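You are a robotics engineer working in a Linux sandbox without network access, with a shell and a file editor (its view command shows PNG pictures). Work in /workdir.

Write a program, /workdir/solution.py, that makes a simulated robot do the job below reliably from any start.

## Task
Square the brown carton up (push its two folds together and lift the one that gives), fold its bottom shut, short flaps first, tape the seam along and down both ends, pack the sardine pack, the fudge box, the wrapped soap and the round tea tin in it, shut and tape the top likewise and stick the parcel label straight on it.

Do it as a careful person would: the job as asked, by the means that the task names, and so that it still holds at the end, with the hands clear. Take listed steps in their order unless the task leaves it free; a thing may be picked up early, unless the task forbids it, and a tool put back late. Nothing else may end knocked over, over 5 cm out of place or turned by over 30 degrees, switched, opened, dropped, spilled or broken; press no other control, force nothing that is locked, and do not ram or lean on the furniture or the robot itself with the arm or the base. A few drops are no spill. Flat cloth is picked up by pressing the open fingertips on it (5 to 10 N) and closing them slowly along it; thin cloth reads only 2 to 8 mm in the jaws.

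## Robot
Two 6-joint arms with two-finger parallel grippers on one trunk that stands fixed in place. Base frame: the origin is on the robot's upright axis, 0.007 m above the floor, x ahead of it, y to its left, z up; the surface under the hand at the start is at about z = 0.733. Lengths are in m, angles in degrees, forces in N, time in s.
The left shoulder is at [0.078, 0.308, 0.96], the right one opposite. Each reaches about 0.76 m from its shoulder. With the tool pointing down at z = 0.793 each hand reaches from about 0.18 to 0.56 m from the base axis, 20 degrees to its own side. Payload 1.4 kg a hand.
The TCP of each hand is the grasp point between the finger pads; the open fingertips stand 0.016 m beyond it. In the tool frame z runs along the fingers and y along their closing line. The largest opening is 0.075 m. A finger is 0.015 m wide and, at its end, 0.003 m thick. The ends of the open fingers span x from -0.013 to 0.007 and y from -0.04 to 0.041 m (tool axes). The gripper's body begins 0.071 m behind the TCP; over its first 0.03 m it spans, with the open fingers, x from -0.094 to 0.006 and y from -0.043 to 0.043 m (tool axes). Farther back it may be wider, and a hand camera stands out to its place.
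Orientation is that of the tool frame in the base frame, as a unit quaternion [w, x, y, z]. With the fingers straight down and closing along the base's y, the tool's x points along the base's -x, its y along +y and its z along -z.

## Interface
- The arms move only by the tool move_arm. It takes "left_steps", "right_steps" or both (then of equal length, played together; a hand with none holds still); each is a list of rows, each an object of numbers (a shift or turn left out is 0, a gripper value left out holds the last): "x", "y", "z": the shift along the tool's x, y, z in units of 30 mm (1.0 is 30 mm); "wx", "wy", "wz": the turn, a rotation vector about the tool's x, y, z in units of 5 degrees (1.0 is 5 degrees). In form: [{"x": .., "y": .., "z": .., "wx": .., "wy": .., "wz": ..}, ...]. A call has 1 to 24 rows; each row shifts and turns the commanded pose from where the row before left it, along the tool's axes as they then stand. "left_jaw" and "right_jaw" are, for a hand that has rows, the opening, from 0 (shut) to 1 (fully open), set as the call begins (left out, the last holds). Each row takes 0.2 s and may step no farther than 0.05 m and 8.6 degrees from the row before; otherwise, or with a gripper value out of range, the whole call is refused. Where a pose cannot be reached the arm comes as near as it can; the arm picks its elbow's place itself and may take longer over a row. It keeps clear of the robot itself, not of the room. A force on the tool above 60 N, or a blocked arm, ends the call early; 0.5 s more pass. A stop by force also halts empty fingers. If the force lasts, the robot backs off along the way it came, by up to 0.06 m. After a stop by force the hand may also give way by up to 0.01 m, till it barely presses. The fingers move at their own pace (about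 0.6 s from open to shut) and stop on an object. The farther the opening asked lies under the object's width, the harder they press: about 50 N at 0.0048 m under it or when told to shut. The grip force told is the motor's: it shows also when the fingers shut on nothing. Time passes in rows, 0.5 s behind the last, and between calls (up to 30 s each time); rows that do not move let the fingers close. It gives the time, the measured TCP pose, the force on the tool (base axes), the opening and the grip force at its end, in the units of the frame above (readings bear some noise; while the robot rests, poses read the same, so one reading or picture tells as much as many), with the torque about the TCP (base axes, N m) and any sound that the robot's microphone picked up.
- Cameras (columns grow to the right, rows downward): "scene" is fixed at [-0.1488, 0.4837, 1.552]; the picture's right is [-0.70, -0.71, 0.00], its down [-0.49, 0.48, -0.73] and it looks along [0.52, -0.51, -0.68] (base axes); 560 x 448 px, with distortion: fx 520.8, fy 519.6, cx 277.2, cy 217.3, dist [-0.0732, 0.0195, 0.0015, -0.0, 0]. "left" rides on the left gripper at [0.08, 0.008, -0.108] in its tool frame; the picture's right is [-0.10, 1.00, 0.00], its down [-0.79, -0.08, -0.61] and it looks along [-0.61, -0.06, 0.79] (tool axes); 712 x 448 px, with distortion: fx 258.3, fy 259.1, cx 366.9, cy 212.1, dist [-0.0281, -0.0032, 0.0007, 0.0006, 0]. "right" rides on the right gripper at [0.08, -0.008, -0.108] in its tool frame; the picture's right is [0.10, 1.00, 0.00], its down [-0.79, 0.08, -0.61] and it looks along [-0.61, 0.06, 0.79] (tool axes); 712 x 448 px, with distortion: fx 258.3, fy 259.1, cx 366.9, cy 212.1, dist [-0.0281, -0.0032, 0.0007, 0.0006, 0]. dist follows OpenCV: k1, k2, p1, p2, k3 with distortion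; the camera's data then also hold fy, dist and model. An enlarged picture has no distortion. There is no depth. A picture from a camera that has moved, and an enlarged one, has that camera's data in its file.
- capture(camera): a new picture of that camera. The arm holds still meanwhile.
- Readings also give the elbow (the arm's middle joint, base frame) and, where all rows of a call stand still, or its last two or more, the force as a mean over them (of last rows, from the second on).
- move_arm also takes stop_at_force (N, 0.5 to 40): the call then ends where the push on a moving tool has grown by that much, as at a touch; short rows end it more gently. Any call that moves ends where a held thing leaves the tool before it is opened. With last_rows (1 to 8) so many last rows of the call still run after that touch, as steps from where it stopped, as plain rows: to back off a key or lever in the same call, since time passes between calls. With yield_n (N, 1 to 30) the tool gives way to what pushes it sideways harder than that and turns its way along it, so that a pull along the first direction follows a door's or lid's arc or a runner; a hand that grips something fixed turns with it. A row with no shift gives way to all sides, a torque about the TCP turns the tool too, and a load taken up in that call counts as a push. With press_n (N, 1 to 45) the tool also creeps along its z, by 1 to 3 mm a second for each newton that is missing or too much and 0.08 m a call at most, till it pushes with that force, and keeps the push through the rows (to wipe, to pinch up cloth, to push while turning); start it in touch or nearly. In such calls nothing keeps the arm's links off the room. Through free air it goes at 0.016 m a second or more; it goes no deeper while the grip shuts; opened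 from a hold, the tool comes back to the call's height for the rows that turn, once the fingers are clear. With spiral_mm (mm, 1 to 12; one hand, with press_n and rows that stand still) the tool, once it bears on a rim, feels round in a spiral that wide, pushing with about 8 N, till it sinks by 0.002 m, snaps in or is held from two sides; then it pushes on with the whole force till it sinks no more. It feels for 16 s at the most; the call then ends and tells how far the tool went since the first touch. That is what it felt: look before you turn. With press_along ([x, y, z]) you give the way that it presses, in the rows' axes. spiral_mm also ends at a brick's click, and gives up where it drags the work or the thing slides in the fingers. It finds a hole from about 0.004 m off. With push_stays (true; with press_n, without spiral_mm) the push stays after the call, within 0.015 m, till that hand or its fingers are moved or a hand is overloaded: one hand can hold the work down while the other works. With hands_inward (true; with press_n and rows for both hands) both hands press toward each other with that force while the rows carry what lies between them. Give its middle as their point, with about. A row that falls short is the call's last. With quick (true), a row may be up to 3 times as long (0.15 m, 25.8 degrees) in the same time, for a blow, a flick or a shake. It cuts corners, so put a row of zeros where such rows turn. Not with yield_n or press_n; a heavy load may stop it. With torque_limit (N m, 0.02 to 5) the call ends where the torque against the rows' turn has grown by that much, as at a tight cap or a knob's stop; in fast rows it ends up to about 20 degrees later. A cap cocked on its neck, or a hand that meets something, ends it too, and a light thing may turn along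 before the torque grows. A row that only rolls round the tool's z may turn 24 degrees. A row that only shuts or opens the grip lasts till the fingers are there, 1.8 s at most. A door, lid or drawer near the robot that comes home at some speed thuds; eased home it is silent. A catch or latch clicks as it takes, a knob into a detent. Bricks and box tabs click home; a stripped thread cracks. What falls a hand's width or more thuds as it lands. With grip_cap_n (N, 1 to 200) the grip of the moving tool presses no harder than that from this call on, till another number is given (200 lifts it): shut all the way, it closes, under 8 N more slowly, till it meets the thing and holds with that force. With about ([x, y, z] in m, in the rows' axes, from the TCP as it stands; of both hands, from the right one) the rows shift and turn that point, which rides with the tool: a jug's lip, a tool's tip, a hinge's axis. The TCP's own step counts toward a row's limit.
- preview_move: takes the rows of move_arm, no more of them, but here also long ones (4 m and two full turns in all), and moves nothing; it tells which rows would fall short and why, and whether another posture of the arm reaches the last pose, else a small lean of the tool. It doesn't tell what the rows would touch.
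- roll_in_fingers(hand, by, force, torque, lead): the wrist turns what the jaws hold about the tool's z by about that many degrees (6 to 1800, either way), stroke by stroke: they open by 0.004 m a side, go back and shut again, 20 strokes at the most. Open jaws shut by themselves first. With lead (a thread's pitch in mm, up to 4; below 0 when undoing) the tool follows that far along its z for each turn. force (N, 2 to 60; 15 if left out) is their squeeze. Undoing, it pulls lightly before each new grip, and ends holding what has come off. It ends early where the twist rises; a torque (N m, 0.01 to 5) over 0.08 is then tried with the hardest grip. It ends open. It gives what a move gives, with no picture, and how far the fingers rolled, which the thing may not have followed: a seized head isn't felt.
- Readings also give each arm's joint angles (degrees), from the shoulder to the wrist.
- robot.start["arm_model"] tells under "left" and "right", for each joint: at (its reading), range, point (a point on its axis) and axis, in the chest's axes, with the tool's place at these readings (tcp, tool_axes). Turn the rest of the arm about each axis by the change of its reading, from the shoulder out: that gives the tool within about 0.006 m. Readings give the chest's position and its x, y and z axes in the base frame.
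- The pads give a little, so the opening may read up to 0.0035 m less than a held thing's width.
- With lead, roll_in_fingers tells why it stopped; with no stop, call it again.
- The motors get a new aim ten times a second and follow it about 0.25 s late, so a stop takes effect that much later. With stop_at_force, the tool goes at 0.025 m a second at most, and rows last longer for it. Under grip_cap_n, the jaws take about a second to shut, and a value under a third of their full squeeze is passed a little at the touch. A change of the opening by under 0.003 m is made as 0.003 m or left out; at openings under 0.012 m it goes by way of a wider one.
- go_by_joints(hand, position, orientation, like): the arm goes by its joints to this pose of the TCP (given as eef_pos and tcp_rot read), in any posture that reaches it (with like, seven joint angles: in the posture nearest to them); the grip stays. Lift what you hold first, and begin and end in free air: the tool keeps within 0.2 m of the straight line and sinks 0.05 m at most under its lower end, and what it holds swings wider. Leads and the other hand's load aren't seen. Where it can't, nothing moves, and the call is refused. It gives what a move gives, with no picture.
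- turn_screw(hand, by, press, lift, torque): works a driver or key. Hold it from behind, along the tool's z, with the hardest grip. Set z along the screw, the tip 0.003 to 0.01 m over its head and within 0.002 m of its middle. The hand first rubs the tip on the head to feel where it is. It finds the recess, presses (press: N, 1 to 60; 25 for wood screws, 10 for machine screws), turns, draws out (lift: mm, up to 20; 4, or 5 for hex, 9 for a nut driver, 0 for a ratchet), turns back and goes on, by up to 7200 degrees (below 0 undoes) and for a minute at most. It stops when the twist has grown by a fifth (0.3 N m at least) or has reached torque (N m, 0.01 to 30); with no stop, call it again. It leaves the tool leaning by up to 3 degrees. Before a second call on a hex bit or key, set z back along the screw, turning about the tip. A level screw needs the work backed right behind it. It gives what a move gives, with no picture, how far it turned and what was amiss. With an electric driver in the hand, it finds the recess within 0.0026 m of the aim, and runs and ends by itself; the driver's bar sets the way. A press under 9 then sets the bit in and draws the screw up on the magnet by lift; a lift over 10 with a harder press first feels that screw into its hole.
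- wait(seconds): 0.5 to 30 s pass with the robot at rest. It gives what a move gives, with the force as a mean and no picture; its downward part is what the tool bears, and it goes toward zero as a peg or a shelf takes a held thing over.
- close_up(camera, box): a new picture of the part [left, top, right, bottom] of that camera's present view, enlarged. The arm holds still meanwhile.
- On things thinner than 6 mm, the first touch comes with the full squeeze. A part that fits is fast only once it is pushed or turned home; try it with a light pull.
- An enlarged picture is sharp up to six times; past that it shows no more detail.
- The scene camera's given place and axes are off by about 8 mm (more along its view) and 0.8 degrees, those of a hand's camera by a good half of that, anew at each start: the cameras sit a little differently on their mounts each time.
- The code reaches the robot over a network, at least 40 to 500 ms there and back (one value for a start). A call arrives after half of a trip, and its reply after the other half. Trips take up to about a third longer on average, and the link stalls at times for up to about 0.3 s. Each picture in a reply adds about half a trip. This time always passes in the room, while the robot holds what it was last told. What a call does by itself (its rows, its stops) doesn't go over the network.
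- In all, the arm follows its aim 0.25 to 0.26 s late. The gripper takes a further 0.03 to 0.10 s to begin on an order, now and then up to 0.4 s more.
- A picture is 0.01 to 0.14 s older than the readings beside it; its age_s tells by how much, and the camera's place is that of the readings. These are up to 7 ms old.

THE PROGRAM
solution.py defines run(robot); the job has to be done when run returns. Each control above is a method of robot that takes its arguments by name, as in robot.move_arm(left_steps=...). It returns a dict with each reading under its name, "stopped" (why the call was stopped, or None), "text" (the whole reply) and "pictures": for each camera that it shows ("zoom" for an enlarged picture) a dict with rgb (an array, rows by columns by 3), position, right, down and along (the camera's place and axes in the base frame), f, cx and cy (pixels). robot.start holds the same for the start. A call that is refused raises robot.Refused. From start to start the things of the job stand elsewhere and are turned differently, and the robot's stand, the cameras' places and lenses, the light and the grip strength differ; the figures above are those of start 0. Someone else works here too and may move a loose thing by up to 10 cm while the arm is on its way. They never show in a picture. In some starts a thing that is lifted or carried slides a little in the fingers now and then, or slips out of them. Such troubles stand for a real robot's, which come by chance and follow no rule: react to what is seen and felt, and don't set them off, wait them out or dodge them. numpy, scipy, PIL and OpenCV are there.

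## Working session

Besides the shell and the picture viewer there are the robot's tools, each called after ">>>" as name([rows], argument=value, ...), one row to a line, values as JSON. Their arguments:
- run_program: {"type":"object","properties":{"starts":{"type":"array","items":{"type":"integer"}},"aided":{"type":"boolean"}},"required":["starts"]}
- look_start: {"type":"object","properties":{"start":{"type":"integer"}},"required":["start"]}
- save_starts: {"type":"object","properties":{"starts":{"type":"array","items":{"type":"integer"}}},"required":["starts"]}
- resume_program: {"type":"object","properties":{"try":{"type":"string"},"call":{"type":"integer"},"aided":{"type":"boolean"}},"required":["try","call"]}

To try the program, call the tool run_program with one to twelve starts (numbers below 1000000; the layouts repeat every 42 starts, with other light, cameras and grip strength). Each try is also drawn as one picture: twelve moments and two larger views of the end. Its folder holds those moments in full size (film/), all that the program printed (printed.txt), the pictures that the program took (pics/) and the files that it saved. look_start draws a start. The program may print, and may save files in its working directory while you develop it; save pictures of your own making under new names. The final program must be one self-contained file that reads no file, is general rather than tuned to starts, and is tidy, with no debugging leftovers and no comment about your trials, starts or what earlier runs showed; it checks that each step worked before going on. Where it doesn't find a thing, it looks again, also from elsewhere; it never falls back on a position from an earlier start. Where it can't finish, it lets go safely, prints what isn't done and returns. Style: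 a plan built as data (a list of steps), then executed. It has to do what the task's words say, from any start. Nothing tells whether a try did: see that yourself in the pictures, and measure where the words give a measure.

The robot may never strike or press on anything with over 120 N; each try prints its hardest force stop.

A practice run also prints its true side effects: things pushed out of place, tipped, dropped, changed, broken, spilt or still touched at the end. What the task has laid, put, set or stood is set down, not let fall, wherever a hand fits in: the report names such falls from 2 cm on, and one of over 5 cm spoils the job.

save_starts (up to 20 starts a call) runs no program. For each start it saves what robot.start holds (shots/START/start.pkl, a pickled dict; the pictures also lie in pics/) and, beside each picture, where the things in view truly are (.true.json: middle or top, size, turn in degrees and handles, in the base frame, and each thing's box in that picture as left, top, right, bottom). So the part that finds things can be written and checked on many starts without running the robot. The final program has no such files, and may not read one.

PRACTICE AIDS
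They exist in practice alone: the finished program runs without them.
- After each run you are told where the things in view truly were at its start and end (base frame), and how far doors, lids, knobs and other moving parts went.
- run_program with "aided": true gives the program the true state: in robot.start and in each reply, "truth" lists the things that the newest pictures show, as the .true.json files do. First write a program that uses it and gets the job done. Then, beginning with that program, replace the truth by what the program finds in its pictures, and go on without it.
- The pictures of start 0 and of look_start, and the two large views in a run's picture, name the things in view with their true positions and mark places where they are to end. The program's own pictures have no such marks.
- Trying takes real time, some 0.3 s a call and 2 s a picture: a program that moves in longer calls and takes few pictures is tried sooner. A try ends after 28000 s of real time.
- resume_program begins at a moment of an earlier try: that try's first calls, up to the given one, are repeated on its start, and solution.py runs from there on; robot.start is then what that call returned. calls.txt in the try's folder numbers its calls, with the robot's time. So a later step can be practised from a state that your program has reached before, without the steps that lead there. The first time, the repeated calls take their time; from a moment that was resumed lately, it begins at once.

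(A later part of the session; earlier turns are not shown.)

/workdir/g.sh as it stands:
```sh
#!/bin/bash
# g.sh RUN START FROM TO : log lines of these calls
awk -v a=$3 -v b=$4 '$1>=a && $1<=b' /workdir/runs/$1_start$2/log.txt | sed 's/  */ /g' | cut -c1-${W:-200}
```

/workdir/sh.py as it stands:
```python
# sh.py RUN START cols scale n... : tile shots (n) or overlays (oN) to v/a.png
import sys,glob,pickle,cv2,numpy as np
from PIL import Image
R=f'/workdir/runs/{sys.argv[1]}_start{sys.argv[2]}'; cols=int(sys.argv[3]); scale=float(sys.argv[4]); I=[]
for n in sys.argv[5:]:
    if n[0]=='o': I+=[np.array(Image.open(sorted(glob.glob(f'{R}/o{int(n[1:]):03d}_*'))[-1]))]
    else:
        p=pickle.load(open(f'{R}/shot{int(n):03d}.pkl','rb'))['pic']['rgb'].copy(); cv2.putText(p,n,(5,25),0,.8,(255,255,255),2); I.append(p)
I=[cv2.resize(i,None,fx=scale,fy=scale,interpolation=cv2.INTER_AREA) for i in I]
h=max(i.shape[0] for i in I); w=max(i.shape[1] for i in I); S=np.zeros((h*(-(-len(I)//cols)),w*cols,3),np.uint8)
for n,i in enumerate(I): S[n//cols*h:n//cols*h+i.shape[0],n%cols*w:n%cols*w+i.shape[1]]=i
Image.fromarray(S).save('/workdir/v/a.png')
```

```bash
cd /workdir; sed -n '186,200p;293,317p;581,631p' runs/134_start235/log.txt | grep -v "seen carton\|at failure" | cut -c1-220; grep "seen tape gun" runs/134_start235/log.txt | head -2 | cut -c1-200
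```

```text
550 STEP 10 set_for_taping | sim 885 wall 1223 cpu 190
553    haul 0.028 (0 0) ((r 2.2)) [440 -681 769] 19.6 [440 -681 770] -0.508
558   seen tape gun 0.57/0.57 117 [563 -811 30] 24 ERR [2 -0 4] 0.8 []
558    haul 0.028 (0 0) ((r 1.5)) [440 -681 769] 19.6 [440 -681 770] -0.508
563   seen tape gun 0.58/0.58 119 [565 -810 30] 24 ERR [3 0 4] 0.9 []
569    gripped tape gun 38 28 14.4
573    hauled 33 [-2 7 -9] [-0 4 -2]
579   seen tape gun 0.72/0.72 255 [574 -737 29] 13 ERR [3 1 3] 1.1 []
579    pick tape gun ((r 1.3))
584   seen tape gun 0.72/0.72 165 [571 -741 29] 11 ERR [1 -3 3] -0.6 []
588    gripped tape gun 22 22 54.4
589    lifted 22 53.8
592    held tape gun 0.605 144 [2 -1 0] [1 -2 0] (ERR [2 -4 5] roller [3 -7 2])
595    tape ((r 0) (l 0.5) (left 3.39 margin 7 lack [0 0 0.7 0.5 0.5 0.4 0.5 0.4 0.1 0 0] q [-32 50 -50 77 -38 -110]))
736 STEP 11 tape | sim 1104 wall 1505 cpu 202
739   seen wrapped soap 0.75/0.75 44 [449 52 14] 44 ERR [-1 1 4] -0.7 [-0.04]
742    held tape gun 0.557 199 [-3 1 -1] [-1 -1 0] (ERR [5 -3 2] roller [3 -2 -0])
742    put tape gun ((right 3.91 margin 12 lack [0 0 0] q [-63 63 -39 63 17 103])) [381 -727 768]
747      down 16 [-3 1 -0] [-0 1 -1]
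748      down 0 [-1 0 0] [0 0 -3]
754   seen tape gun 0.71/0.71 155 [571 -714 29] 14 ERR [1 -3 3] -0.4 []
754    gun is off by 120 16
754    haul 0.028 (0 0) ((r 1.9)) [440 -801 769] 9.58 [440 -801 770] -0.441
760   seen tape gun 0.58/0.58 187 [572 -712 29] 14 ERR [2 -1 3] 0.5 []
766    gripped tape gun 37 28 13.9
770    hauled 34 [-4 4 -6] [-1 -4 -3]
776   seen tape gun 0.74/0.74 173 [571 -866 29] 5 ERR [5 -3 3] 0.8 []
776    haul 0.028 (0 0) ((r 2)) [440 -801 769] 29.6 [440 -801 770] -0.522
780   seen tape gun 0.65/0.65 116 [571 -866 29] 5 ERR [5 -2 3] 0.5 []
786    gripped tape gun 37 28 12.3
790    hauled 37 [-6 8 -10] [-3 4 -3]
796   seen tape gun 0.76/0.76 181 [591 -850 29] 16 ERR [2 -1 3] 0.9 []
796    haul 0.028 (0 0) ((right 2.82 margin 2 lack [0 0 0 0 0 0 0] q [-62 69 -51 39 -2 101])) [440 -801 769] 29.6 [440 -801 770] 0.529
801   seen tape gun 0.78/0.78 80 [590 -851 29] 14 ERR [1 -1 3] -0.6 []
807 FAILED return_gun the jaws missed the tape gun (return_gun:157 move_gun:106 haul_gun:87 seize:104)
826    gun is off by 34 15.2
826 STEP 12 return_gun | sim 1223 wall 1623 cpu 212
1481 STEP 23 tape | sim 2018 wall 2661 cpu 325
1487    held tape gun 0.65 235 [-3 1 1] [-1 -1 0] (ERR [5 -3 2] roller [1 -0 -2])
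1487    put tape gun ((right 3.8 margin 14 lack [0 0 0] q [-64 63 -37 61 23 102])) [381 -727 768]
1492      down 16 [-2 1 -1] [-1 1 0]
1493      down 0 [0 -2 1] [-1 0 -2]
1499   seen tape gun 0.72/0.72 151 [568 -703 29] 17 ERR [1 -2 3] -0.4 []
1499    gun is off by 124 13
1499    haul 0.028 (0 0) ((r 1.9)) [440 -801 769] 9.58 [440 -801 770] -0.425
1505   seen tape gun 0.54/0.54 185 [570 -701 29] 18 ERR [3 -0 3] 0.5 []
1511    gripped tape gun 37 28 10.4
1515    hauled 35 [-3 5 -2] [-2 -4 -2]
1521   seen tape gun 0.74/0.74 174 [572 -863 29] 4 ERR [4 -3 3] 0.7 []
1521    haul 0.028 (0 0) ((r 2)) [440 -801 769] 29.6 [440 -801 770] -0.522
1526   seen tape gun 0.66/0.66 115 [573 -861 29] 4 ERR [6 -1 3] 0.7 []
1531    lag [-5 8 -16] [1 -3 -5] [399 -859 30]
1531 FAILED return_gun the fingers met something on their way to the tape gun (return_gun:157 move_gun:106 haul_gun:87 seize:102)
1551    gun is off by 18 25.9
1551    haul 0.028 (0 0) ((right 2.81 margin 2 lack [0 0 0 0 0 0 0] q [-60 56 -25 28 -10 114])) [440 -801 769] 29.6 [440 -801 770] 0.53
1556   seen tape gun 0.71/0.71 127 [587 -875 29] 5 ERR [2 -1 3] 0.9 []
1556    haul 0.028 (0 0) ((right 2.59 margin 3 lack [0 0 0 0 0 0 0] q [-60 62 -37 34 -9 113])) [440 -801 769] 29.6 [440 -801 770] 0.53
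1561   seen tape gun 0.77/0.77 102 [586 -875 29] 4 ERR [1 -1 3] 0.3 []
1567 FAILED return_gun the jaws missed the tape gun (return_gun:157 move_gun:106 haul_gun:87 seize:104)
1586    gun is off by 36 25.3
1586    haul 0.028 (0 0) ((r 2.2)) [440 -801 769] 29.6 [440 -801 770] -0.51
1592   seen tape gun 0.63/0.63 117 [589 -881 29] 4 ERR [5 -0 3] 0.5 []
1598 FAILED return_gun the jaws missed the tape gun (return_gun:157 move_gun:106 haul_gun:87 seize:104)
1617    gun is off by 43 26.1
1617    haul 0.028 (0 0) ((right 3.64 margin 5 lack [0 0 0 0 0 0 0] q [-63 68 -47 40 4 111])) [440 -751 769] 29.6 [440 -801 770] 0.44
1622   seen tape gun 0.73/0.73 125 [589 -895 29] 1 ERR [-0 -3 3] -0.3 []
1622    haul 0.028 (0 0) ((r 2.3)) [440 -801 769] 29.6 [440 -801 770] -0.51
1628   seen tape gun 0.60/0.60 117 [594 -893 29] 2 ERR [5 -1 4] 0.6 []
1634 FAILED return_gun the jaws missed the tape gun (return_gun:157 move_gun:106 haul_gun:87 seize:104)
1653   seen tape gun 0.58/0.58 121 [591 -899 30] 3 ERR [-2 2 4] 3.6 []
1653    gun is off by 56 27
1653    haul 0.028 (0 0) ((right 5.3 margin 13 lack [0 0.3 0.3 0.3 0.3 0.3 0] q [-56 61 -30 12 2 -61])) [440 -801 769] 29.6 [440 -801 770] -0.624
1659   seen tape gun 0.60/0.60 113 [598 -902 30] 0 ERR [5 -0 4] 0.9 []
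1659    haul 0.028 (0 0) ((right 5.2 margin 3 lack [0 0.6 0.6 0.6 0.6 0.6 0] q [-65 69 -45 33 12 113])) [440 -751 769] 29.6 [440 -801 770] 0.441
1665   seen tape gun 0.68/0.68 119 [592 -905 30] -1 ERR [-1 -3 4] -0 []
1671    gripped tape gun 36 28 10.3
1675    hauled 29 [-3 6 -11] [-2 4 -6]
1681   seen tape gun 0.78/0.78 216 [577 -780 29] 23 ERR [0 -0 3] 0.9 []
1681    gun is off by 33 6.72
1681 STEP 24 return_gun | sim 2278 wall 2881 cpu 343
45   seen tape gun 0.43/0.43 599 [561 -808 29] 25 ERR [-1 3 3] 2.1 []
48   seen tape gun 0.59/0.59 120 [549 -858 29] 1 ERR [-13 -47 3] -22.2 []
```

```bash
cd /workdir; for s in 276 318; do echo == $s; grep "STEP\|FAILED\|stand (\|astride\| tow\| shift\|opening spot\| fold (\|pushes\|  true " runs/134_start$s/log.txt | cut -c1-250; done
```

```text
== 276
55 STEP 1 calibrate | sim 132 wall 198 cpu 31
58 STEP 2 clear_fold | sim 132 wall 208 cpu 32
141    opening spot [0.33 -0.48 76] True
237 STEP 3 lay_handy | sim 567 wall 792 cpu 161
266 FAILED open_up stopped in row 3 (right hand): the force on the tool passed its limit at 92 N (the readings are from after the stop); the commanded pose is now the measured one (open_up:419 break_open:254 push_folds:216 move:182 play:159)
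284 STEP 2 clear_fold | sim 662 wall 869 cpu 166
287    opening spot [0.33 -0.48 72] True
332 STEP 3 lay_handy | sim 796 wall 1071 cpu 244
376    astride ((l 1.3) (r 1.3))
404    stand ((left 2.96 margin 10 lack [0.5 0 0.2 0.2 0.2 0.2 0.2 0] q [-81 41 24 -53 1 71])) [332 -156] 103
408 FAILED open_up a pose was out of reach (open_up:423 stand:405 pinch:324 come_to:185 creep:187 move:182 play:165)
427 STEP 2 clear_fold | sim 991 wall 1272 cpu 256
430    opening spot [0.43 -0.24 80] False
430 STEP 3 lay_handy | sim 991 wall 1277 cpu 258
436    stand ((left 24.4 margin 13 lack [2.4 2 0.8 0.8 0.8 0.8 0.8 0] q [-83 54 5 -46 -4 68])) [342 -174] 103
437 FAILED open_up the left hand lacks reach or room (open_up:423 stand:410 pinch:324 come_to:182)
456 STEP 2 clear_fold | sim 1043 wall 1318 cpu 270
459    opening spot [0.43 -0.24 80] False
459 STEP 3 lay_handy | sim 1043 wall 1323 cpu 271
465    astride ((l 1.6) (r 0.8))
493    stand ((l 2.1)) [320 -197] 118
521 STEP 4 open_up | sim 1166 wall 1464 cpu 284
527    true (back right) ((l 0.7) (r 0.8)) [330 -240] 112
562 STEP 5 square | sim 1274 wall 1596 cpu 298
610 STEP 6 crease_short | sim 1362 wall 1691 cpu 311
616    shift 1.86 0 1.86
616 STEP 7 set_for_folding | sim 1362 wall 1705 cpu 316
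658 STEP 8 fold_short | sim 1438 wall 1774 cpu 324
748 STEP 9 fold_long | sim 1601 wall 1981 cpu 344
754    shift 6.87 4.2 5.81 ((l 0) (r 0.5)) [335 -250] 118 0.271
782 STEP 10 set_for_taping | sim 1660 wall 2042 cpu 353
916 FAILED tape the tape gun's roller left its way (tape:143 lay_tape:101 roll:94)
937 STEP 10 set_for_taping | sim 1898 wall 2386 cpu 365
1051 FAILED tape the tape gun's roller left its way (tape:143 lay_tape:101 roll:94)
1091    shift 5.81 9.08 5.81 ((l 0) (r 0.3)) [335 -250] 118 0.262
1119 STEP 10 set_for_taping | sim 2193 wall 2758 cpu 382
1369 FAILED tape the tape did not stick all along (tape:149)
1390 STEP 10 set_for_taping | sim 2613 wall 3344 cpu 399
1549 FAILED tape the tape gun's roller left its way (tape:143 lay_tape:108 roll:94)
1570 STEP 10 set_for_taping | sim 2888 wall 3720 cpu 411
1687 FAILED tape the tape gun's roller left its way (tape:133 lay_tape:108 roll:94)
== 318
48 STEP 1 calibrate | sim 94 wall 169 cpu 28
51 STEP 2 clear_fold | sim 94 wall 181 cpu 30
133    opening spot [0.33 -0.48 76] True
247 STEP 3 lay_handy | sim 482 wall 803 cpu 194
288    astride ((l 0.6) (r 1.5))
316    stand ((left 7.89 margin 15 lack [1 0.9 1.2 1.2 1.2 1.1 1.1 0] q [-84 44 25 -65 4 78])) [332 -236] 103
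319 FAILED open_up a pose was out of reach (open_up:423 stand:405 pinch:324 come_to:184 go:183 play:165)
338 STEP 2 clear_fold | sim 638 wall 957 cpu 207
341    opening spot [0.43 -0.24 80] False
341 STEP 3 lay_handy | sim 638 wall 962 cpu 209
347    tow ((right 3.68 margin 12 lack [0 0.8 0.3 0.3 0.6] q [-108 49 20 72 45 82])) [344 -416] 63.9
367    astride ((l 1.6) (r 1.4))
393    stand ((left 3.6 margin 13 lack [0.7 0.4 0.4 0.3 0.3 0.2 0.2 0] q [-77 46 21 -62 -15 80])) [332 -156] 103
396 FAILED open_up a pose was out of reach (open_up:423 stand:405 pinch:324 come_to:184 go:183 play:165)
415 STEP 2 clear_fold | sim 771 wall 1144 cpu 245
418    opening spot [0.43 -0.24 80] False
418 STEP 3 lay_handy | sim 771 wall 1148 cpu 247
424    stand ((left 23 margin 25 lack [2.3 1.9 1.3 1.3 1.3 1.3 1.3 0] q [-77 53 12 -56 -23 70])) [341 -175] 103
425 FAILED open_up the left hand lacks reach or room (open_up:423 stand:410 pinch:324 come_to:182)
444 STEP 2 clear_fold | sim 806 wall 1191 cpu 259
447    opening spot [0.43 -0.24 80] False
447 STEP 3 lay_handy | sim 806 wall 1196 cpu 261
453    astride ((l 2.1) (r 0.4))
481    stand ((l 2.3)) [320 -197] 118
509 STEP 4 open_up | sim 896 wall 1300 cpu 275
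515    true (back right) ((l 0.8) (r 0.8)) [330 -240] 112
554 STEP 5 square | sim 986 wall 1421 cpu 292
602 STEP 6 crease_short | sim 1049 wall 1498 cpu 304
608    shift 1.75 0 1.75
608 STEP 7 set_for_folding | sim 1049 wall 1510 cpu 309
643 STEP 8 fold_short | sim 1095 wall 1556 cpu 318
727 STEP 9 fold_long | sim 1209 wall 1712 cpu 338
733    shift 6.94 2.63 5.71 ((l 0) (r 0.4)) [334 -248] 118 0.441
761 STEP 10 set_for_taping | sim 1254 wall 1766 cpu 346
910 STEP 11 tape | sim 1427 wall 2009 cpu 356
928 STEP 12 return_gun | sim 1448 wall 2039 cpu 358
971 FAILED turn_over the carton did not land on its bottom (turn_over:127)
1027 STEP 13 turn_over | sim 1574 wall 2198 cpu 387
1080 FAILED pack the sardine pack does not stay where it was seen (pack:85 take:121)
1149 STEP 14 pack | sim 1747 wall 2375 cpu 418
1197 STEP 15 pack | sim 1799 wall 2435 cpu 426
1246 STEP 16 pack | sim 1851 wall 2496 cpu 433
1295 STEP 17 pack | sim 1903 wall 2551 cpu 440
1301    shift 5.18 2.14 4.42 ((l 0.1) (r 0.1)) [335 -275] 111 0
1326 FAILED set_for_folding the carton is not where it was put (set_for_folding:103 set_handy:92 shift:83)
1346    shift 2.95 2.73 2.95 ((l 0.1) (r 0.1)) [335 -274] 111 0
1369 FAILED set_for_folding the carton is not where it was put (set_for_folding:103 set_handy:92 shift:83)
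1389    shift 0.0204 0.448 0.0204
1389 STEP 18 set_for_folding | sim 2022 wall 2701 cpu 490
1437 STEP 19 crease_short | sim 2097 wall 2775 cpu 502
1472 STEP 20 fold_short | sim 2133 wall 2817 cpu 508
1558 STEP 21 fold_long | sim 2244 wall 2986 cpu 527
1564    shift 6.33 2.82 5.75 ((l 0.1) (r 0.1)) [335 -250] 118 0.609
1591 FAILED set_for_taping the carton is not where it was put (set_for_taping:74 set_handy:92 shift:83)
```

```bash
cd /workdir; sed -n 223,256p p/former.py
```

```text
    def seat_tips(self, choices):
        """Stand the right tip on the table, and push the carton up to it with the left one. Gives the hands' ways from there, and the way between them."""
        ways = self.feel_table(choices)
        span = unit((self.point("left") - self.point("right")) * [1, 1, 0])
        ways["right"] = pose((self.point("right") - apply(ways["right"][2], TIP)) * [1, 1, 0]) @ ways["right"]
        self.move({"right": ways["right"][2]}, GENTLY, 2, push={"right": -3 * Z})
        stop = ((apply(ways["right"][2], TIP) - apply(choices[1].poses[2], TIP)) @ span - 0.006) * span
        self.move({"left": pose(0.012 * Z) @ ways["left"][1]}, 0.06)
        self.creep({"left": pose(0.0015 * Z) @ ways["left"][1]}, 0.0015, speed=0.04)
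        self.creep({"left": pose(stop + 0.001 * Z) @ ways["left"][2]}, 0.002, 3, 3, {"left": np.cross(Z, span)}, speed=GENTLY)
        ways["left"] = pose((self.point("left") - apply(ways["left"][2], TIP)) * [1, 1, 0]) @ ways["left"]
        self.move({"left": ways["left"][2]}, GENTLY, 2, push={"left": -3 * Z - 2 * span})
        return ways, span

    def break_open(self, carton, attempt):
        """Push the carton's folds together, lift the right one till the creases yield, and let it sink back as far as it will."""
        angles = (FLAT, 12, 25, 40, 60, 75, 88, 100)
        choices = self.fold_pushes(carton, angles)
        log("   folds", why(*choices))  #D
        self.come_to(choices, most=2 * FAIR)
        self.check_still(carton, 0.006)
        ways, span = self.seat_tips(choices)

        def goals(n):
            return {side: way[n] for side, way in ways.items()}

        most = 17 + 3 * (attempt % 4)
        forces = np.interp(angles, (FLAT, 12, 25, 40, 75, 90), (0.7 * most, most, 0.5 * most + 8, 0.5 * most + 3.5, 5, 1.5))
        self.push_folds(goals(2), span, 0.3 * most, 20, GENTLY, 3)
        for n, force in enumerate(forces, 2):
            corner = angles[n - 2]
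            self.push_folds(goals(n), span, force, max(0.82 * corner, corner - 5), 0.07 if n > 2 else GENTLY, 3 * (n == 2))
            apart = np.linalg.norm(self.point("left") - self.point("right")) + 0.0007 * np.linalg.norm(self.effort("right")) - 0.008
            peek("truth", (n, force, mm(apart), [(mm(apply(inv(ground(carton.pose, self.table)), self.point(k))), self.effort(k).round()) for k in SIDES]))  #D
```

```bash
cd /workdir; W=240 ./g.sh 134 276 237 284; sed -n 130,195p p/rig.py
```

```text
237 seen carton 0.81/0.81 379 [342 -408 89] yaw 79 roll 90 pitch 0 c 1 top [-0 -1 8 -1] bot [0 -1 5 -1] ERR [0 -2 2] -0.4 [-1 -0 -1 8 -1 0 -1 5 -1]
237 opening cost 8.66
237 nudge [0.048] 2.51 right 1.18 [344 -410] 72.8
237 STEP 3 lay_handy | sim 567 wall 792 cpu 161
243 seen carton 0.81/0.81 377 [343 -408 89] yaw 79 roll 90 pitch 0 c 1 top [-0 -1 8 -1] bot [0 -1 5 -1] ERR [0 -2 2] -0.4 [-1 -0 -1 8 -1 0 -1 5 -1]
243 folds ((l 0.7) (right 5.19 margin 6 lack [0.5 0.7 0.7 0.3 0 0 0 0 0 0 0.6] q [-76 70 -38 62 39 68]))
251 seen carton 0.79/0.79 195 [341 -409 89] yaw 79 roll 90 pitch 0 c 2 top [-1 -1 8 -1] bot [-1 0 7 -1] ERR [-1 -2 2] -0.6 [0 -1 -1 8 -1 -1 0 7 -1]
253 table felt (([0 -2 -2] [0 -1 -5]) ([7 -1 5] [1 -0 -2]))
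264 (2 11.9 413 (([111 2 10] [-0 -15 -6]) ([-302 -24 5] [2 11 -0]))) TRUE [336 -415 87] yaw 82 roll 90 pitch 0 c 2 top [0 0 -0 0] bot [0 0 -0 0]
265 strain left:(105 18) right:(89 22) 3
265 (3 17 407 (([109 2 11] [-1 -19 -6]) ([-295 -17 14] [2 16 0]))) TRUE [335 -416 87] yaw 81 roll 90 pitch 0 c 2 top [0 -0 -0 0] bot [0 0 -0 0]
266 call move_arm stopped in row 3 (right hand): the force on the tool passed its limit at 92 N (the readings are from after the stop); the commanded pose is now the measured one ()
266 FAILED open_up stopped in row 3 (right hand): the force on the tool passed its limit at 92 N (the readings are from after the stop); the commanded pose is now the measured one (open_up:419 break_open:254 push_folds:216 move:182 play:159
269 at failure TRUE [299 -463 90] yaw 84 roll 90 pitch 2 c 2 top [0 0 0 -0] bot [0 -0 0 0]
281 seen carton 0.81/0.81 396 [299 -460 90] yaw 84 roll 90 pitch 0 c 2 top [-1 -0 8 -0] bot [-1 -1 5 -1] ERR [-0 0 3] -0.1 [-0 -1 -1 7 -0 -1 -1 4 -2]
284 seen tape gun 0.65/0.65 181 [155 -832 28] -22 ERR [-25 -27 1] -8.9 []
284 clear fold 44.1 39.1
284 STEP 2 clear_fold | sim 662 wall 869 cpu 166
        self.friction[side] = np.clip(self.friction[side] + 0.2 * short, 0.3 * FRICTION, 2.5 * FRICTION)

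    def play(self, paths, push=None, jaws=None, **options):
        """Take the arms through joint vectors, one a row, while their pushes change to the given ones."""
        commands = {}
        for side, path in paths.items():
            forces = np.linspace(self.push[side], (push or {}).get(side, np.zeros(3)), len(path) + 1)[1:]
            wanted = admissible(side, path + self.leads(side, path, forces), max(self.opening(side), (jaws or {}).get(side, 0)))
            commands[side] = np.vstack([AS_READ[side].inverse(self.sent[side])[0], wanted])
            self.aim[side], self.push[side] = path[-1], forces[-1]
        steps = [gap(P[:-1], P[1:]) for side, Q in commands.items() for P in [AS_READ[side].forward(Q)]]
        parts = np.max([np.maximum(far / 0.046, turned / 8) for far, turned in steps], 0).astype(int) + 1
        poses = {side: AS_READ[side].forward(np.concatenate([np.linspace(a, b, n + 1)[1:] for a, b, n in zip(Q, Q[1:], parts)]))
                 for side, Q in commands.items()}
        options.update({side + "_jaw": float(np.clip(width / OPEN, 0, 1)) for side, width in (jaws or {}).items()})
        for first in range(0, parts.sum(), 24):
            for side, P in poses.items():
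                P = np.array([self.sent[side], *P[first:first + 24]])
                rows = offset(P[:-1], P[1:]) / np.repeat([0.03, math.radians(5)], 3)
                options[side + "_steps"] = [dict(zip(("x", "y", "z", "wx", "wy", "wz"), row)) for row in rows.tolist()]
            openings, reply = {side: self.opening(side) for side in SIDES}, self.call("move_arm", **options)
            self.sent.update({side: P[first:first + 24][-1] for side, P in poses.items()})
            log("     strain", {k: (mm(gap(self.sent[k], self.reading(k))[0]), round(gap(self.sent[k], self.reading(k))[1])) for k in poses}, parts.sum()) if max(gap(self.sent[k], self.reading(k))[0] for k in poses) > 0.1 else None  #D
            if any(f"{side} hand): the held thing left" in (reply["stopped"] or "") and not self.has_lost(side, openings[side]) for side in SIDES):
                done = sum(np.linalg.norm(path - self.joints(side), axis=1) for side, path in paths.items()).argmin()
                self.sent = {side: self.reading(side) for side in SIDES}
                return self.play({side: paths.get(side, np.array([self.aim[side]] * len(parts)))[done:] for side in SIDES}, self.push)
            if reply["stopped"]:
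                self.restart(*SIDES)
                raise Failed(reply["stopped"])
            if "out of reach" in reply["text"]:
                self.wariness += 0.008
                self.restart(*paths)
                for side in paths:
                    self.regain(side)
                raise Failed("a pose was out of reach")
        for side in paths:
            if np.linalg.norm(self.lag(side)) > 0.055:
                log("   lag", mm(self.lag(side)), self.effort(side).round())  #D
                raise Failed(f"the {side} hand was held up")

    def move(self, goals, speed=0.12, rest=0, **options):
        """Move hands in straight lines to a pose each, or through equally many."""
        ways = {side: np.array([self.arms[side].forward(self.aim[side]), *np.reshape(goal, (-1, 4, 4))]) for side, goal in goals.items()}
        steps = [gap(P[:-1], P[1:]) for P in ways.values()]
        parts = np.max([np.maximum(far, turned / 250) / (0.2 * speed) for far, turned in steps], 0).astype(int) + 1
        paths = {}
        for side, P in ways.items():
            poses = np.concatenate([blend(A, B, np.linspace(0, 1, n + 1)[1:]) for A, B, n in zip(P, P[1:], parts)] + [P[-1:]] * rest)
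            paths[side], margin = self.arms[side].inverse(poses)
            if margin.min() < -8:
                raise Failed(f"the {side} arm cannot go that way")
        self.play(paths, **options)

    def creep(self, goals, within=0.003, tries=3, most=12.0, loose=None, share=1.0, **options):
        """Move, then make up for a share of what the hands lack, but not along the loose ways or beyond a force. True if they got there."""
        for left in range(tries)[::-1]:
            self.move(goals, **options)
            goals, lacks = {side: self.arms[side].forward(self.aim[side]) for side in goals}, {}
            for side, goal in goals.items():
                ways = np.reshape((loose or {}).get(side, []), (-1, 3))
                goal = pose(-ways.T @ ways @ self.lag(side)) @ goal
                far, turned = gap(goal @ pose(self.load[side].point), self.hand(side) @ pose(self.load[side].point))
                if max(far, 0.0012 * turned) > within:
                    lacks[side] = share * np.clip(self.arms[side].inverse(goal)[0] - self.joints(side), -0.15, 0.15)
            if not lacks:
```

```bash
cd /workdir; W=200 ./g.sh 134 276 782 937 | grep -v "^8[3-8].* roll" | cut -c1-200; W=200 ./g.sh 134 276 1030 1060
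```

```text
782 seen carton 0.81/0.81 406 [335 -252 134] yaw 119 roll 180 pitch 0 c 90 top [2 2 2 1] bot [87 51 87 52] ERR [2 -0 -1] -0.5 [0 1 1 2 -0 -0 0 -0 -1]
782 STEP 10 set_for_taping | sim 1660 wall 2042 cpu 353
785 pick tape gun ((r 0.2))
791 seen tape gun 0.68/0.68 177 [155 -833 28] -22 ERR [0 -3 1] 0.3 []
797 gripped tape gun 22 22 59.6
798 lifted 22 60
801 held tape gun 0.702 108 [-1 -0 3] [0 3 0] (ERR [-2 -2 3] roller [-2 -3 8])
804 seen carton 0.81/0.81 335 [337 -252 133] yaw 119 roll -180 pitch 0 c 90 top [2 2 2 2] bot [87 52 87 52] ERR [4 -0 -2] -0.2 [0 1 1 2 1 -0 1 -0 -1]
804 tape ((r 0.8) (l 0.5) (left 3.75 margin 3 lack [0 0 0.7 0.4 0.4 0.2 0.4 0.4 0 0 0] q [-45 56 -59 79 -36 -114]))
812 held tape gun 0.565 186 [3 -0 -0] [0 -1 0] (ERR [2 -2 -2] roller [0 -4 -2])
815 seen carton 0.85/0.85 229 [337 -252 134] yaw 119 roll -179 pitch 0 c 90 top [2 2 2 1] bot [87 51 86 52] ERR [4 -0 -1] -0.6 [0 1 1 2 0 -1 -0 -2 -1]
815 tape ((r 0.6) (l 0.4) (left 3.8 margin 2 lack [0 0 0.7 0.4 0.4 0.2 0.4 0.4 0 0 0] q [-45 56 -61 80 -36 -114]))
822 held tape gun 0.577 189 [1 0 0] [-0 0 0] (ERR [2 -2 -2] roller [0 -3 -2])
824 strain left:(149 26) 8
825 strain left:(148 26) 1
828 seen carton 0.85/0.85 208 [336 -252 134] yaw 119 roll -179 pitch 1 c 90 top [2 2 3 -0] bot [90 89 83 89] ERR [2 -1 -0] -0.4 [0 1 0 2 -0 -0 -2 -7 -1]
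840 rips 3 of 3
854 rips 2 of 0
866 rips 4 of 6
890 roll [9 13] [-1 -12 8] [-0 6 -5] rip
890 again 12
895 seen carton 0.80/0.80 218 [340 -254 136] yaw 119 roll -180 pitch 0 c 90 top [2 2 2 -2] bot [90 90 90 90] ERR [4 -3 1] -0.4 [0 1 -1 2 -1 -0 -0 -0 -0]
895 second ((left 4.09 margin 4 lack [0 0 0.6 0.4 0.4 0.1 0.4 0.3 0 0 0] q [-44 55 -55 75 -40 -114]))
900 strain left:(160 30) 5
903 seen carton 0.79/0.79 197 [336 -253 136] yaw 119 roll -180 pitch 1 c 90 top [2 2 2 -2] bot [90 90 90 90] ERR [0 -2 1] -0.3 [0 1 -1 2 -1 -0 -0 -0 -0]
905 roll [30 13] [19 -16 8] [-0 12 5] 
907 roll [50 13] [43 -18 8] [1 10 4] 
909 roll [70 13] [61 -17 6] [4 8 1] 
911 roll [91 13] [73 -10 8] [7 10 0] snap, rip
916 roll [113 13] [76 -0 7] [11 15 3] 
916 FAILED tape the tape gun's roller left its way (tape:143 lay_tape:101 roll:94)
919 at failure TRUE [329 -255 135] yaw 120 roll 180 pitch 0 c 90 top [1 3 0 4] bot [90 90 90 90]
931 seen carton 0.74/0.74 261 [332 -255 136] yaw 119 roll 179 pitch 0 c 90 top [2 0 2 -0] bot [90 90 90 90] ERR [2 -0 1] -0.3 [0 1 -3 2 -1 -0 -0 -0 -0]
934 seen wrapped soap 0.80/0.80 75 [454 -78 14] 135 ERR [4 1 3] -0.3 [-0.02]
937 seen carton 0.74/0.74 258 [332 -255 135] yaw 119 roll 179 pitch 0 c 90 top [2 -0 2 -0] bot [90 90 90 90] ERR [2 -0 0] -0.3 [0 1 -3 2 -1 -0 -0 -0 -0]
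937 STEP 10 set_for_taping | sim 1898 wall 2386 cpu 365
1030 seen carton 0.79/0.79 221 [337 -256 136] yaw 119 roll 180 pitch 0 c 90 top [2 -0 2 -1] bot [90 90 90 90] ERR [2 -4 1] -0.8 [0 1 -3 2 1 -0 -0 -0 -0]
1030 second ((left 5.11 margin 4 lack [0 0 0.6 0.4 0.4 0 0.3 0.3 0 0 0] q [-45 54 -54 74 -40 -114]))
1035 strain left:(162 29) 4
1038 seen carton 0.79/0.79 193 [333 -256 136] yaw 119 roll 180 pitch 1 c 90 top [2 -0 1 -2] bot [90 90 90 90] ERR [-2 -3 1] -0.4 [0 1 -3 1 1 -0 -0 -0 -0]
1040 roll [30 13] [17 -18 8] [-0 13 5] 
1042 roll [50 13] [44 -18 8] [1 10 5] 
1044 roll [70 13] [62 -16 7] [3 7 -1] snap, rip
1046 roll [91 13] [72 -10 7] [6 9 -1] 
1051 roll [113 13] [75 -1 7] [11 17 3] 
1051 FAILED tape the tape gun's roller left its way (tape:143 lay_tape:101 roll:94)
1054 at failure TRUE [331 -255 135] yaw 120 roll -180 pitch 0 c 90 top [1 3 0 1] bot [90 90 90 90]
```

```bash
cd /workdir; python3 sh.py 134 276 3 0.9 901 902 903; cp v/a.png v/b.png; grep -h " second (" runs/13[34]_start*/log.txt | cut -c1-60 | awk '{print $3,$4,$5,$6}' | tr '\n' ';'; grep " second" runs/134_start318/log.txt; W=100 ./g.sh 134 318 860 890
```

```text
((l 2.3))  ;((l 1))  ;((left 2.7 margin 4;((l 1.7))  ;((left 4.96 margin 3;((l 1.8))  ;((left 2.83 margin 5;((l 1.8))  ;((left 3.45 margin 7;((left 3.09 margin 10;((left 2.85 margin 3;((l 1.2))  ;((left 4.5 margin 10;((l 2.5))  ;((left 3.14 margin 3;((l 1.3))  ;((left 2.9 margin 4;((l 2.3))  ;((left 3.74 margin 7;((left 3 margin 3;((l 1.8))  ;((left 4.54 margin 3;((l 1.8))  ;((left 2.56 margin 4;((l 1.6))  ;((left 3.03 margin 6;((l 2.5))  ;((left 4.47 margin 5;((l 2.2))  ;((left 3.43 margin 7;((left 2.57 margin 10;((left 3.25 margin 2;((l 1.7))  ;((left 2.74 margin 3;((l 1.2))  ;((l 2.4))  ;((l 1.3))  ;((left 2.95 margin 4;((l 1.6))  ;((left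 4.09 margin 4;((left 5.11 margin 4;((left 6.36 margin 6;((left 6.29 margin 3;((left 4.37 margin 6;871    second ((left 4.37 margin 6 lack [0 0 0.5 0.3 0.3 0.3 0.5 0.5 0 0 0.2] q [-43 53 -49 71 -45 -112]))
860 roll [-73 13] [-81 -2 9] [0 2 -6] riprip
861 roll [-53 13] [-54 -1 9] [-0 2 -6] 
862 roll [-32 13] [-31 -2 8] [-1 3 -5] rip
864 roll [-11 13] [-8 -2 9] [-1 3 -5] rip
866 roll [9 13] [9 -1 9] [0 2 -7] rip
866 again 11
871 seen carton 0.87/0.87 185 [335 -249 135] yaw 117 roll 180 pitch 0 c 90 top [2 1 1 -0] bot [90 90
871 second ((left 4.37 margin 6 lack [0 0 0.5 0.3 0.3 0.3 0.5 0.5 0 0 0.2] q [-43 53 -49 71 -45 -112
876 strain left:(163 29) 5
879 seen carton 0.85/0.85 175 [334 -248 135] yaw 118 roll 180 pitch 0 c 90 top [2 1 0 -0] bot [90 90
881 roll [30 13] [34 -1 9] [-0 1 -5] rip
883 roll [50 13] [53 -3 9] [-0 2 -4] rip
885 roll [70 13] [72 -2 9] [-0 -1 -8] rip
886 roll [91 13] [86 -4 10] [-1 -3 -11] rip
890 roll [113 13] [109 2 10] [-0 -1 -7] rip
890 rips 5 of 5
```

View /workdir/v/a.png

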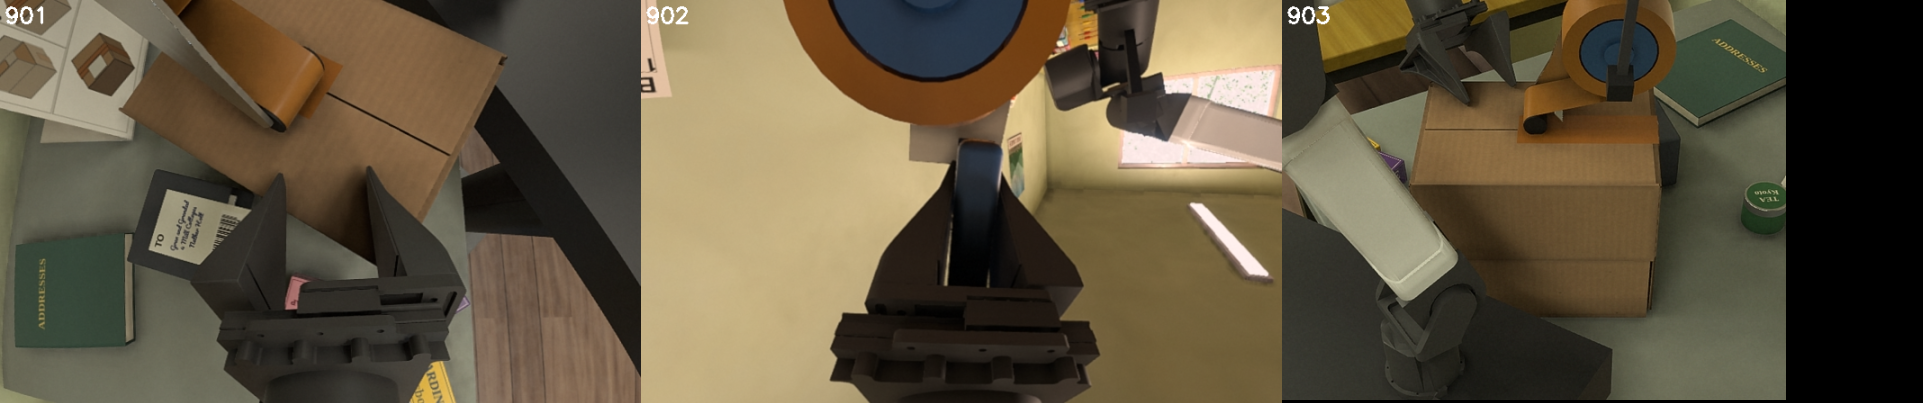

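```bash
cd /workdir; W=100 ./g.sh 134 276 852 890 | tr '\n' ';'; echo; cat p/arms.py | sed -n 1,142p | cut -c1-190; sed -n 95,130p p/rig.py
```

```text
854 roll [-112 13] [-107 0 8] [-1 2 -4] rip;854 rips 2 of 0;856 roll [-92 13] [-104 -5 9] [0 3 -4] ;858 roll [-72 13] [-88 -7 10] [1 3 -4] rip;860 roll [-52 13] [-63 -8 9] [0 4 -3] rip;862 roll [-31 13] [-42 -10 9] [-0 5 -2] rip;864 roll [-11 13] [-21 -12 9] [-0 6 -3] rip;866 roll [9 13] [4 -13 9] [-1 8 -1] ;866 rips 4 of 6;868 roll [-11 13] [-6 -6 8] [-2 7 -4] riprip;870 roll [-32 13] [-17 -0 7] [-2 5 -5] ;872 roll [-53 13] [-45 -0 7] [-2 4 -5] rip;874 roll [-73 13] [-67 -1 7] [-2 4 -5] rip, rip;876 roll [-94 13] [-92 -1 7] [-1 3 -6] rip;877 roll [-115 13] [-113 0 7] [-1 2 -7] rip;878 roll [-115 13] [-113 1 7] [-1 2 -7] ;880 roll [-94 13] [-108 -3 8] [1 2 -7] ;882 roll [-73 13] [-95 -7 8] [1 3 -6] rip;884 roll [-53 13] [-71 -9 8] [1 4 -7] rip;886 roll [-32 13] [-47 -9 8] [1 4 -6] rip;888 roll [-11 13] [-28 -12 8] [1 5 -6] rip;890 roll [9 13] [-1 -12 8] [-0 6 -5] rip;890 again 12;
from geometry import *

# ---------------------------------------------------------------- the robot's build

SIDES = ("left", "right")
SIGN = {"left": 1.0, "right": -1.0}
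OTHER = {"left": "right", "right": "left"}

# Joint vectors are in radians: base yaw, three pitches, wrist yaw, roll; all right-handed,
# and zero with the upper arm upright and the rest pointing ahead.
UPPER, FORE, FORE_UP, WRIST, HAND, HAND_SIDE = 0.264, 0.245, 0.06, 0.074, 0.1663, 0.044
LINKS = pose([[0, 0, 0], [0.02, 0, 0], [0, 0, UPPER], [FORE, 0, FORE_UP], [WRIST, 0, 0], [0, 0, 0]])
JOINT_AXES = (2, 1, 1, 1, 2, 0)
TOOL = pose([HAND, 0, -HAND_SIDE], np.column_stack([-Z, Y, X]))
SHOULDER = {side: np.array([0.06, 0.3 * SIGN[side], 0.96]) for side in SIDES}
LOW = {"left": np.radians([-173, -88, -88, -88, -88, -118]), "right": np.radians([-148, -88, -88, -88, -88, -118])}
HIGH = {"left": np.radians([148, 118, 85, 88, 88, 118]), "right": np.radians([173, 118, 85, 88, 88, 118])}
STIFFNESS = np.array([80.0, 80, 80, 10, 10, 10])
FRICTION = np.radians([0.4, 1.0, 1.0, 1.2, 1.2, 1.2])
MOUNT = {side: pose([0.08, 0.008 * s, -0.108], axes([-0.61, -0.06 * s, 0.79], [-0.1 * s, 1, 0])) for side, s in SIGN.items()}
TRUE_AT = np.radians([0, 10, 16, 64, 0, 0])
TIP = np.array([-0.003, 0.0, 0.016])
ARM_BALLS = {1: np.array([(0, 0, 0.065, 0.042), (0, 0, 0.13, 0.042), (0, 0, 0.2, 0.042)]),
             2: np.array([(0, 0, 0, 0.055), (0.06, 0, 0.06, 0.045), (0.12, 0, 0.06, 0.038), (0.18, 0, 0.06, 0.038), (0.02, 0, 0.045, 0.08)]),
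             3: np.array([(0, 0, 0, 0.045), (0.03, 0, 0.05, 0.035), (0.074, 0, 0.06, 0.037)])}
POLE = np.outer([-0.09, -0.04, 0.02], Z)
TRUNK = [Solid(pose([0, 0, 0.82]), (0.165, 0.42, 0.036)), Solid(pose([-0.05, 0, 1.2]), (0.05, 0.1, 0.4))]


def hand_parts(opening):
    """Balls (x, y, z, radius) in the tool frame that cover the two fingers, the body, the motor and the camera."""
    finger = []
    for s in (0.0, 0.2, 0.45, 0.7, 0.95):
        r = 0.0015 + 0.011 * s
        finger += [(x, opening / 2 + r, 0.0145 - 0.078 * s, r) for x in np.linspace(0.005 - r, r - 0.010 - 0.078 * s, 2 + (s > 0.5))]
    return [np.array(finger), np.array(finger) * [1, -1, 1, 1],
            grid((-0.008, -0.044, -0.080), (-0.029, 0.029), [-0.085], [0.016]),
            grid([-0.044], [0], (-0.12, -0.15, -0.175), [0.032]),
            np.vstack([grid((0.005, 0.023, 0.041, 0.059), [0], [-0.122], [0.008]), (0.088, 0, -0.118, 0.018)])]


def carry(T, balls):
    """Centres of balls that ride on one pose or many."""
    return balls[:, :3] @ np.swapaxes(T[..., :3, :3], -1, -2) + T[..., None, :3, 3]


def outreach(q):
    """How far the wrist's middle is ahead of the arm's upright axis. Near that, the robot loses track of the posture."""
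    pitches = np.cumsum(q[..., 1:4], -1)
    return 0.02 + np.sin(pitches) @ [UPPER, FORE_UP, 0] + np.cos(pitches) @ [0, FORE, WRIST]


class Arm:
    """An arm's geometry. Its trim holds the offsets of its joints, and nudges of its camera and of its stand.

    The stand is placed so that the offsets leave the TCP where it is read in the posture TRUE_AT.
    Joint vectors, poses and trims may be single or come in arrays."""

    def __init__(self, side, trim=np.zeros(18)):
        self.side, self.offsets, self.mount = side, trim[..., :6], MOUNT[side] @ nudge(trim[..., 6:12])
        self.stand = pose(SHOULDER[side])
        read, bare = (self.forward(q)[..., :3, 3] for q in (TRUE_AT, TRUE_AT + self.offsets))
        self.stand = pose(read) @ nudge(trim[..., 12:]) @ pose(-bare) @ self.stand

    def frames(self, q):
        """Frames of the six links and of the tool."""
        q = np.asarray(q)
        T, frames, cos, sin = self.stand, [], np.cos(q), np.sin(q)
        for n, k in enumerate(JOINT_AXES):
            M = LINKS[n] + np.zeros(q.shape[:-1] + (1, 1))
            i, j = (k + 1) % 3, (k + 2) % 3
            M[..., i, i], M[..., j, j], M[..., j, i], M[..., i, j] = cos[..., n], cos[..., n], sin[..., n], -sin[..., n]
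            T = T @ M
            frames.append(T)
        return frames + [T @ TOOL]

    def forward(self, q):
        return self.frames(q)[-1]

    def jacobian(self, q, point):
        """How a point of the tool shifts with each joint."""
        frames = self.frames(q)
        w = np.stack([F[..., :3, k] for F, k in zip(frames, JOINT_AXES)], -1)
        return np.cross(w, apply(frames[-1], point)[..., None] - np.stack([F[..., :3, 3] for F in frames[:6]], -1), axis=-2)

    def inverse(self, T):
        """Joints for tool poses, and their least margin to a limit in degrees (below 0: out of reach)."""
        T = inv(self.stand) @ T
        x, y, z = (np.moveaxis(T[..., :3, k], -1, 0) for k in range(3))
        w = np.moveaxis(apply(T, [-HAND_SIDE, 0, -HAND]), -1, 0)
        q1 = np.arctan2(w[1], w[0])
        c, s = np.cos(q1), np.sin(q1)
        pitch = np.arctan2(-z[2], c * z[0] + s * z[1])
        q5 = np.arcsin(np.clip(c * z[1] - s * z[0], -1, 1))
        r = np.hypot(w[0], w[1]) - 0.02 - WRIST * np.cos(pitch)
        h = w[2] + WRIST * np.sin(pitch)
        fore, d = math.hypot(FORE, FORE_UP), np.hypot(r, h)
        bend = np.arccos(np.clip((d * d - UPPER ** 2 - fore ** 2) / (2 * UPPER * fore), -1, 1))
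        q2 = np.arctan2(r, h) - np.arctan2(fore * np.sin(bend), UPPER + fore * np.cos(bend))
        q3 = bend - math.pi / 2 + math.atan2(FORE_UP, FORE)
        q4 = wrap(pitch - q2 - q3, 2 * math.pi)
        up = np.array([c * np.sin(pitch), s * np.sin(pitch), np.cos(pitch)])
        q = np.stack([q1, q2, q3, q4, q5, np.arctan2((up * y).sum(0), -(up * x).sum(0))], -1)
        low, high = self.limits()
        return q, np.minimum(np.degrees(np.minimum(q - low, high - q).min(-1)), 500 * np.minimum(UPPER + fore - d, outreach(q) - 0.03))

    def limits(self):
        return LOW[self.side] + np.maximum(self.offsets, 0), HIGH[self.side] + np.minimum(self.offsets, 0)

    def balls(self, q, hand):
        """Centres and radii of the balls that cover the arm, after those of its hand."""
        frames = self.frames(q)
        groups = [(frames[6], hand)] + [(frames[k], balls) for k, balls in ARM_BALLS.items()]
        return np.concatenate([carry(*group) for group in groups], -2), np.concatenate([balls[:, 3] for _, balls in groups])

    def lumps(self, q, opening, own_camera):
        """Convex groups of balls that hide things from a camera."""
        frames = self.frames(q)
        parts = hand_parts(opening)
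        parts[:3] = [part * [1, 1, 1, 0] + np.c_[0 * r, 0.3 * r * np.sign(part[:, 1]), 0 * r, 1.3 * r] for part in parts[:3] for r in [part[:, 3]]]
        groups = [(frames[6], part) for part in parts[:4 if own_camera else 5]]
        groups += [(frames[0], np.array([(0, 0, -0.1, 0.05), (0.01, 0, 0, 0.055)])), (frames[2], ARM_BALLS[2][:4]),
                   (frames[1], np.array([(0, 0, 0, 0.045), (0, 0, UPPER, 0.045)])), (frames[3], ARM_BALLS[3])]
        return [(carry(*group), group[1][:, 3] + (0.003 if own_camera else 0.01)) for group in groups]


AS_READ = {side: Arm(side) for side in SIDES}


def off_trunk(centres, radii):
    """How far each ball is from the trunk. The robot gives its fingers a wider berth."""
    return np.min([distance(centres, solid) for solid in TRUNK], 0) - radii - 0.007 * (radii < 0.015)


def admissible(side, Q, opening):
    """The nearest joint vectors that the robot will take as a command."""
    for _ in range(2):
        room = off_trunk(*AS_READ[side].balls(Q[:, None] + 0.001 * np.eye(7, 6), np.vstack(hand_parts(opening)))).min(-1)
        slope = (room[:, :6] - room[:, 6:]) / 0.001
        Q = Q + slope * np.clip(0.006 - room[:, 6:], 0, 0.02) / ((slope ** 2).sum(1, keepdims=True) + 0.001)
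    least = np.maximum(LOW[side], np.radians([-180, -90, -74, -90, -86, -120]))
    return np.clip(Q, least + 0.02, HIGH[side] - [0.02, 0.02, 0.02, 0.02, 0.05, 0.02])

    def has_lost(self, side, before):
        """Whether the jaws, which stood at this opening before, may have lost something that they are meant to hold."""
        meant = 0.0005 < self.opening(side) < 0.015 or self.load[side].name or self.load[side].weight
        return bool(meant) and self.opening(side) < max(0.012, before - 0.002)

    def give(self, side, q, force):
        """How far the joints yield under the hand's load and this push."""
        load = self.load[side]
        torque = np.einsum("...ij,...i", self.arms[side].jacobian(q, load.point), force) + load.weight * self.arms[side].jacobian(q, load.middle)[..., 2, :]
        return torque / STIFFNESS

    def rubbing(self, side, q):
        """How far friction holds the joints back, going the way they last went."""
        return self.drag[side] * self.friction[side] * [1, 1 + 0.8 * max(math.sin(q[1]), -0.3), 1, 1, 1, 1]

    def effort(self, side):
        """The force that the working point exerts, as the joints' yielding shows it."""
        q = self.joints(side)
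        strain = AS_READ[side].inverse(self.sent[side])[0] + self.arms[side].offsets - q - self.give(side, q, np.zeros(3)) - self.rubbing(side, q)
        return np.linalg.lstsq(self.arms[side].jacobian(q, self.load[side].point).T / (STIFFNESS * FRICTION)[:, None], strain / FRICTION, rcond=None)[0]

    def leads(self, side, path, forces):
        """By how much the command must run ahead of each joint vector, against friction and softness."""
        at, drags = self.joints(side), []
        for q in path + 0.2 * (self.give(side, path, forces) - self.give(side, path, self.push[side])):
            moving = 1 - np.exp(-((q - at) / 0.004) ** 2)
            self.drag[side] = self.drag[side] + moving * (np.sign(q - at) - self.drag[side])
            at = at + moving * (q - at)
            drags.append(self.rubbing(side, q))
        return np.array(drags) + self.bias[side] - self.arms[side].offsets + self.give(side, path, forces)

    def learn_friction(self, side):
        """After a move through free air: joints that fell short have more friction than was thought."""
        short = np.clip((self.aim[side] - self.joints(side)) * self.drag[side] ** 3, -0.015, 0.015)
        self.friction[side] = np.clip(self.friction[side] + 0.2 * short, 0.3 * FRICTION, 2.5 * FRICTION)
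```

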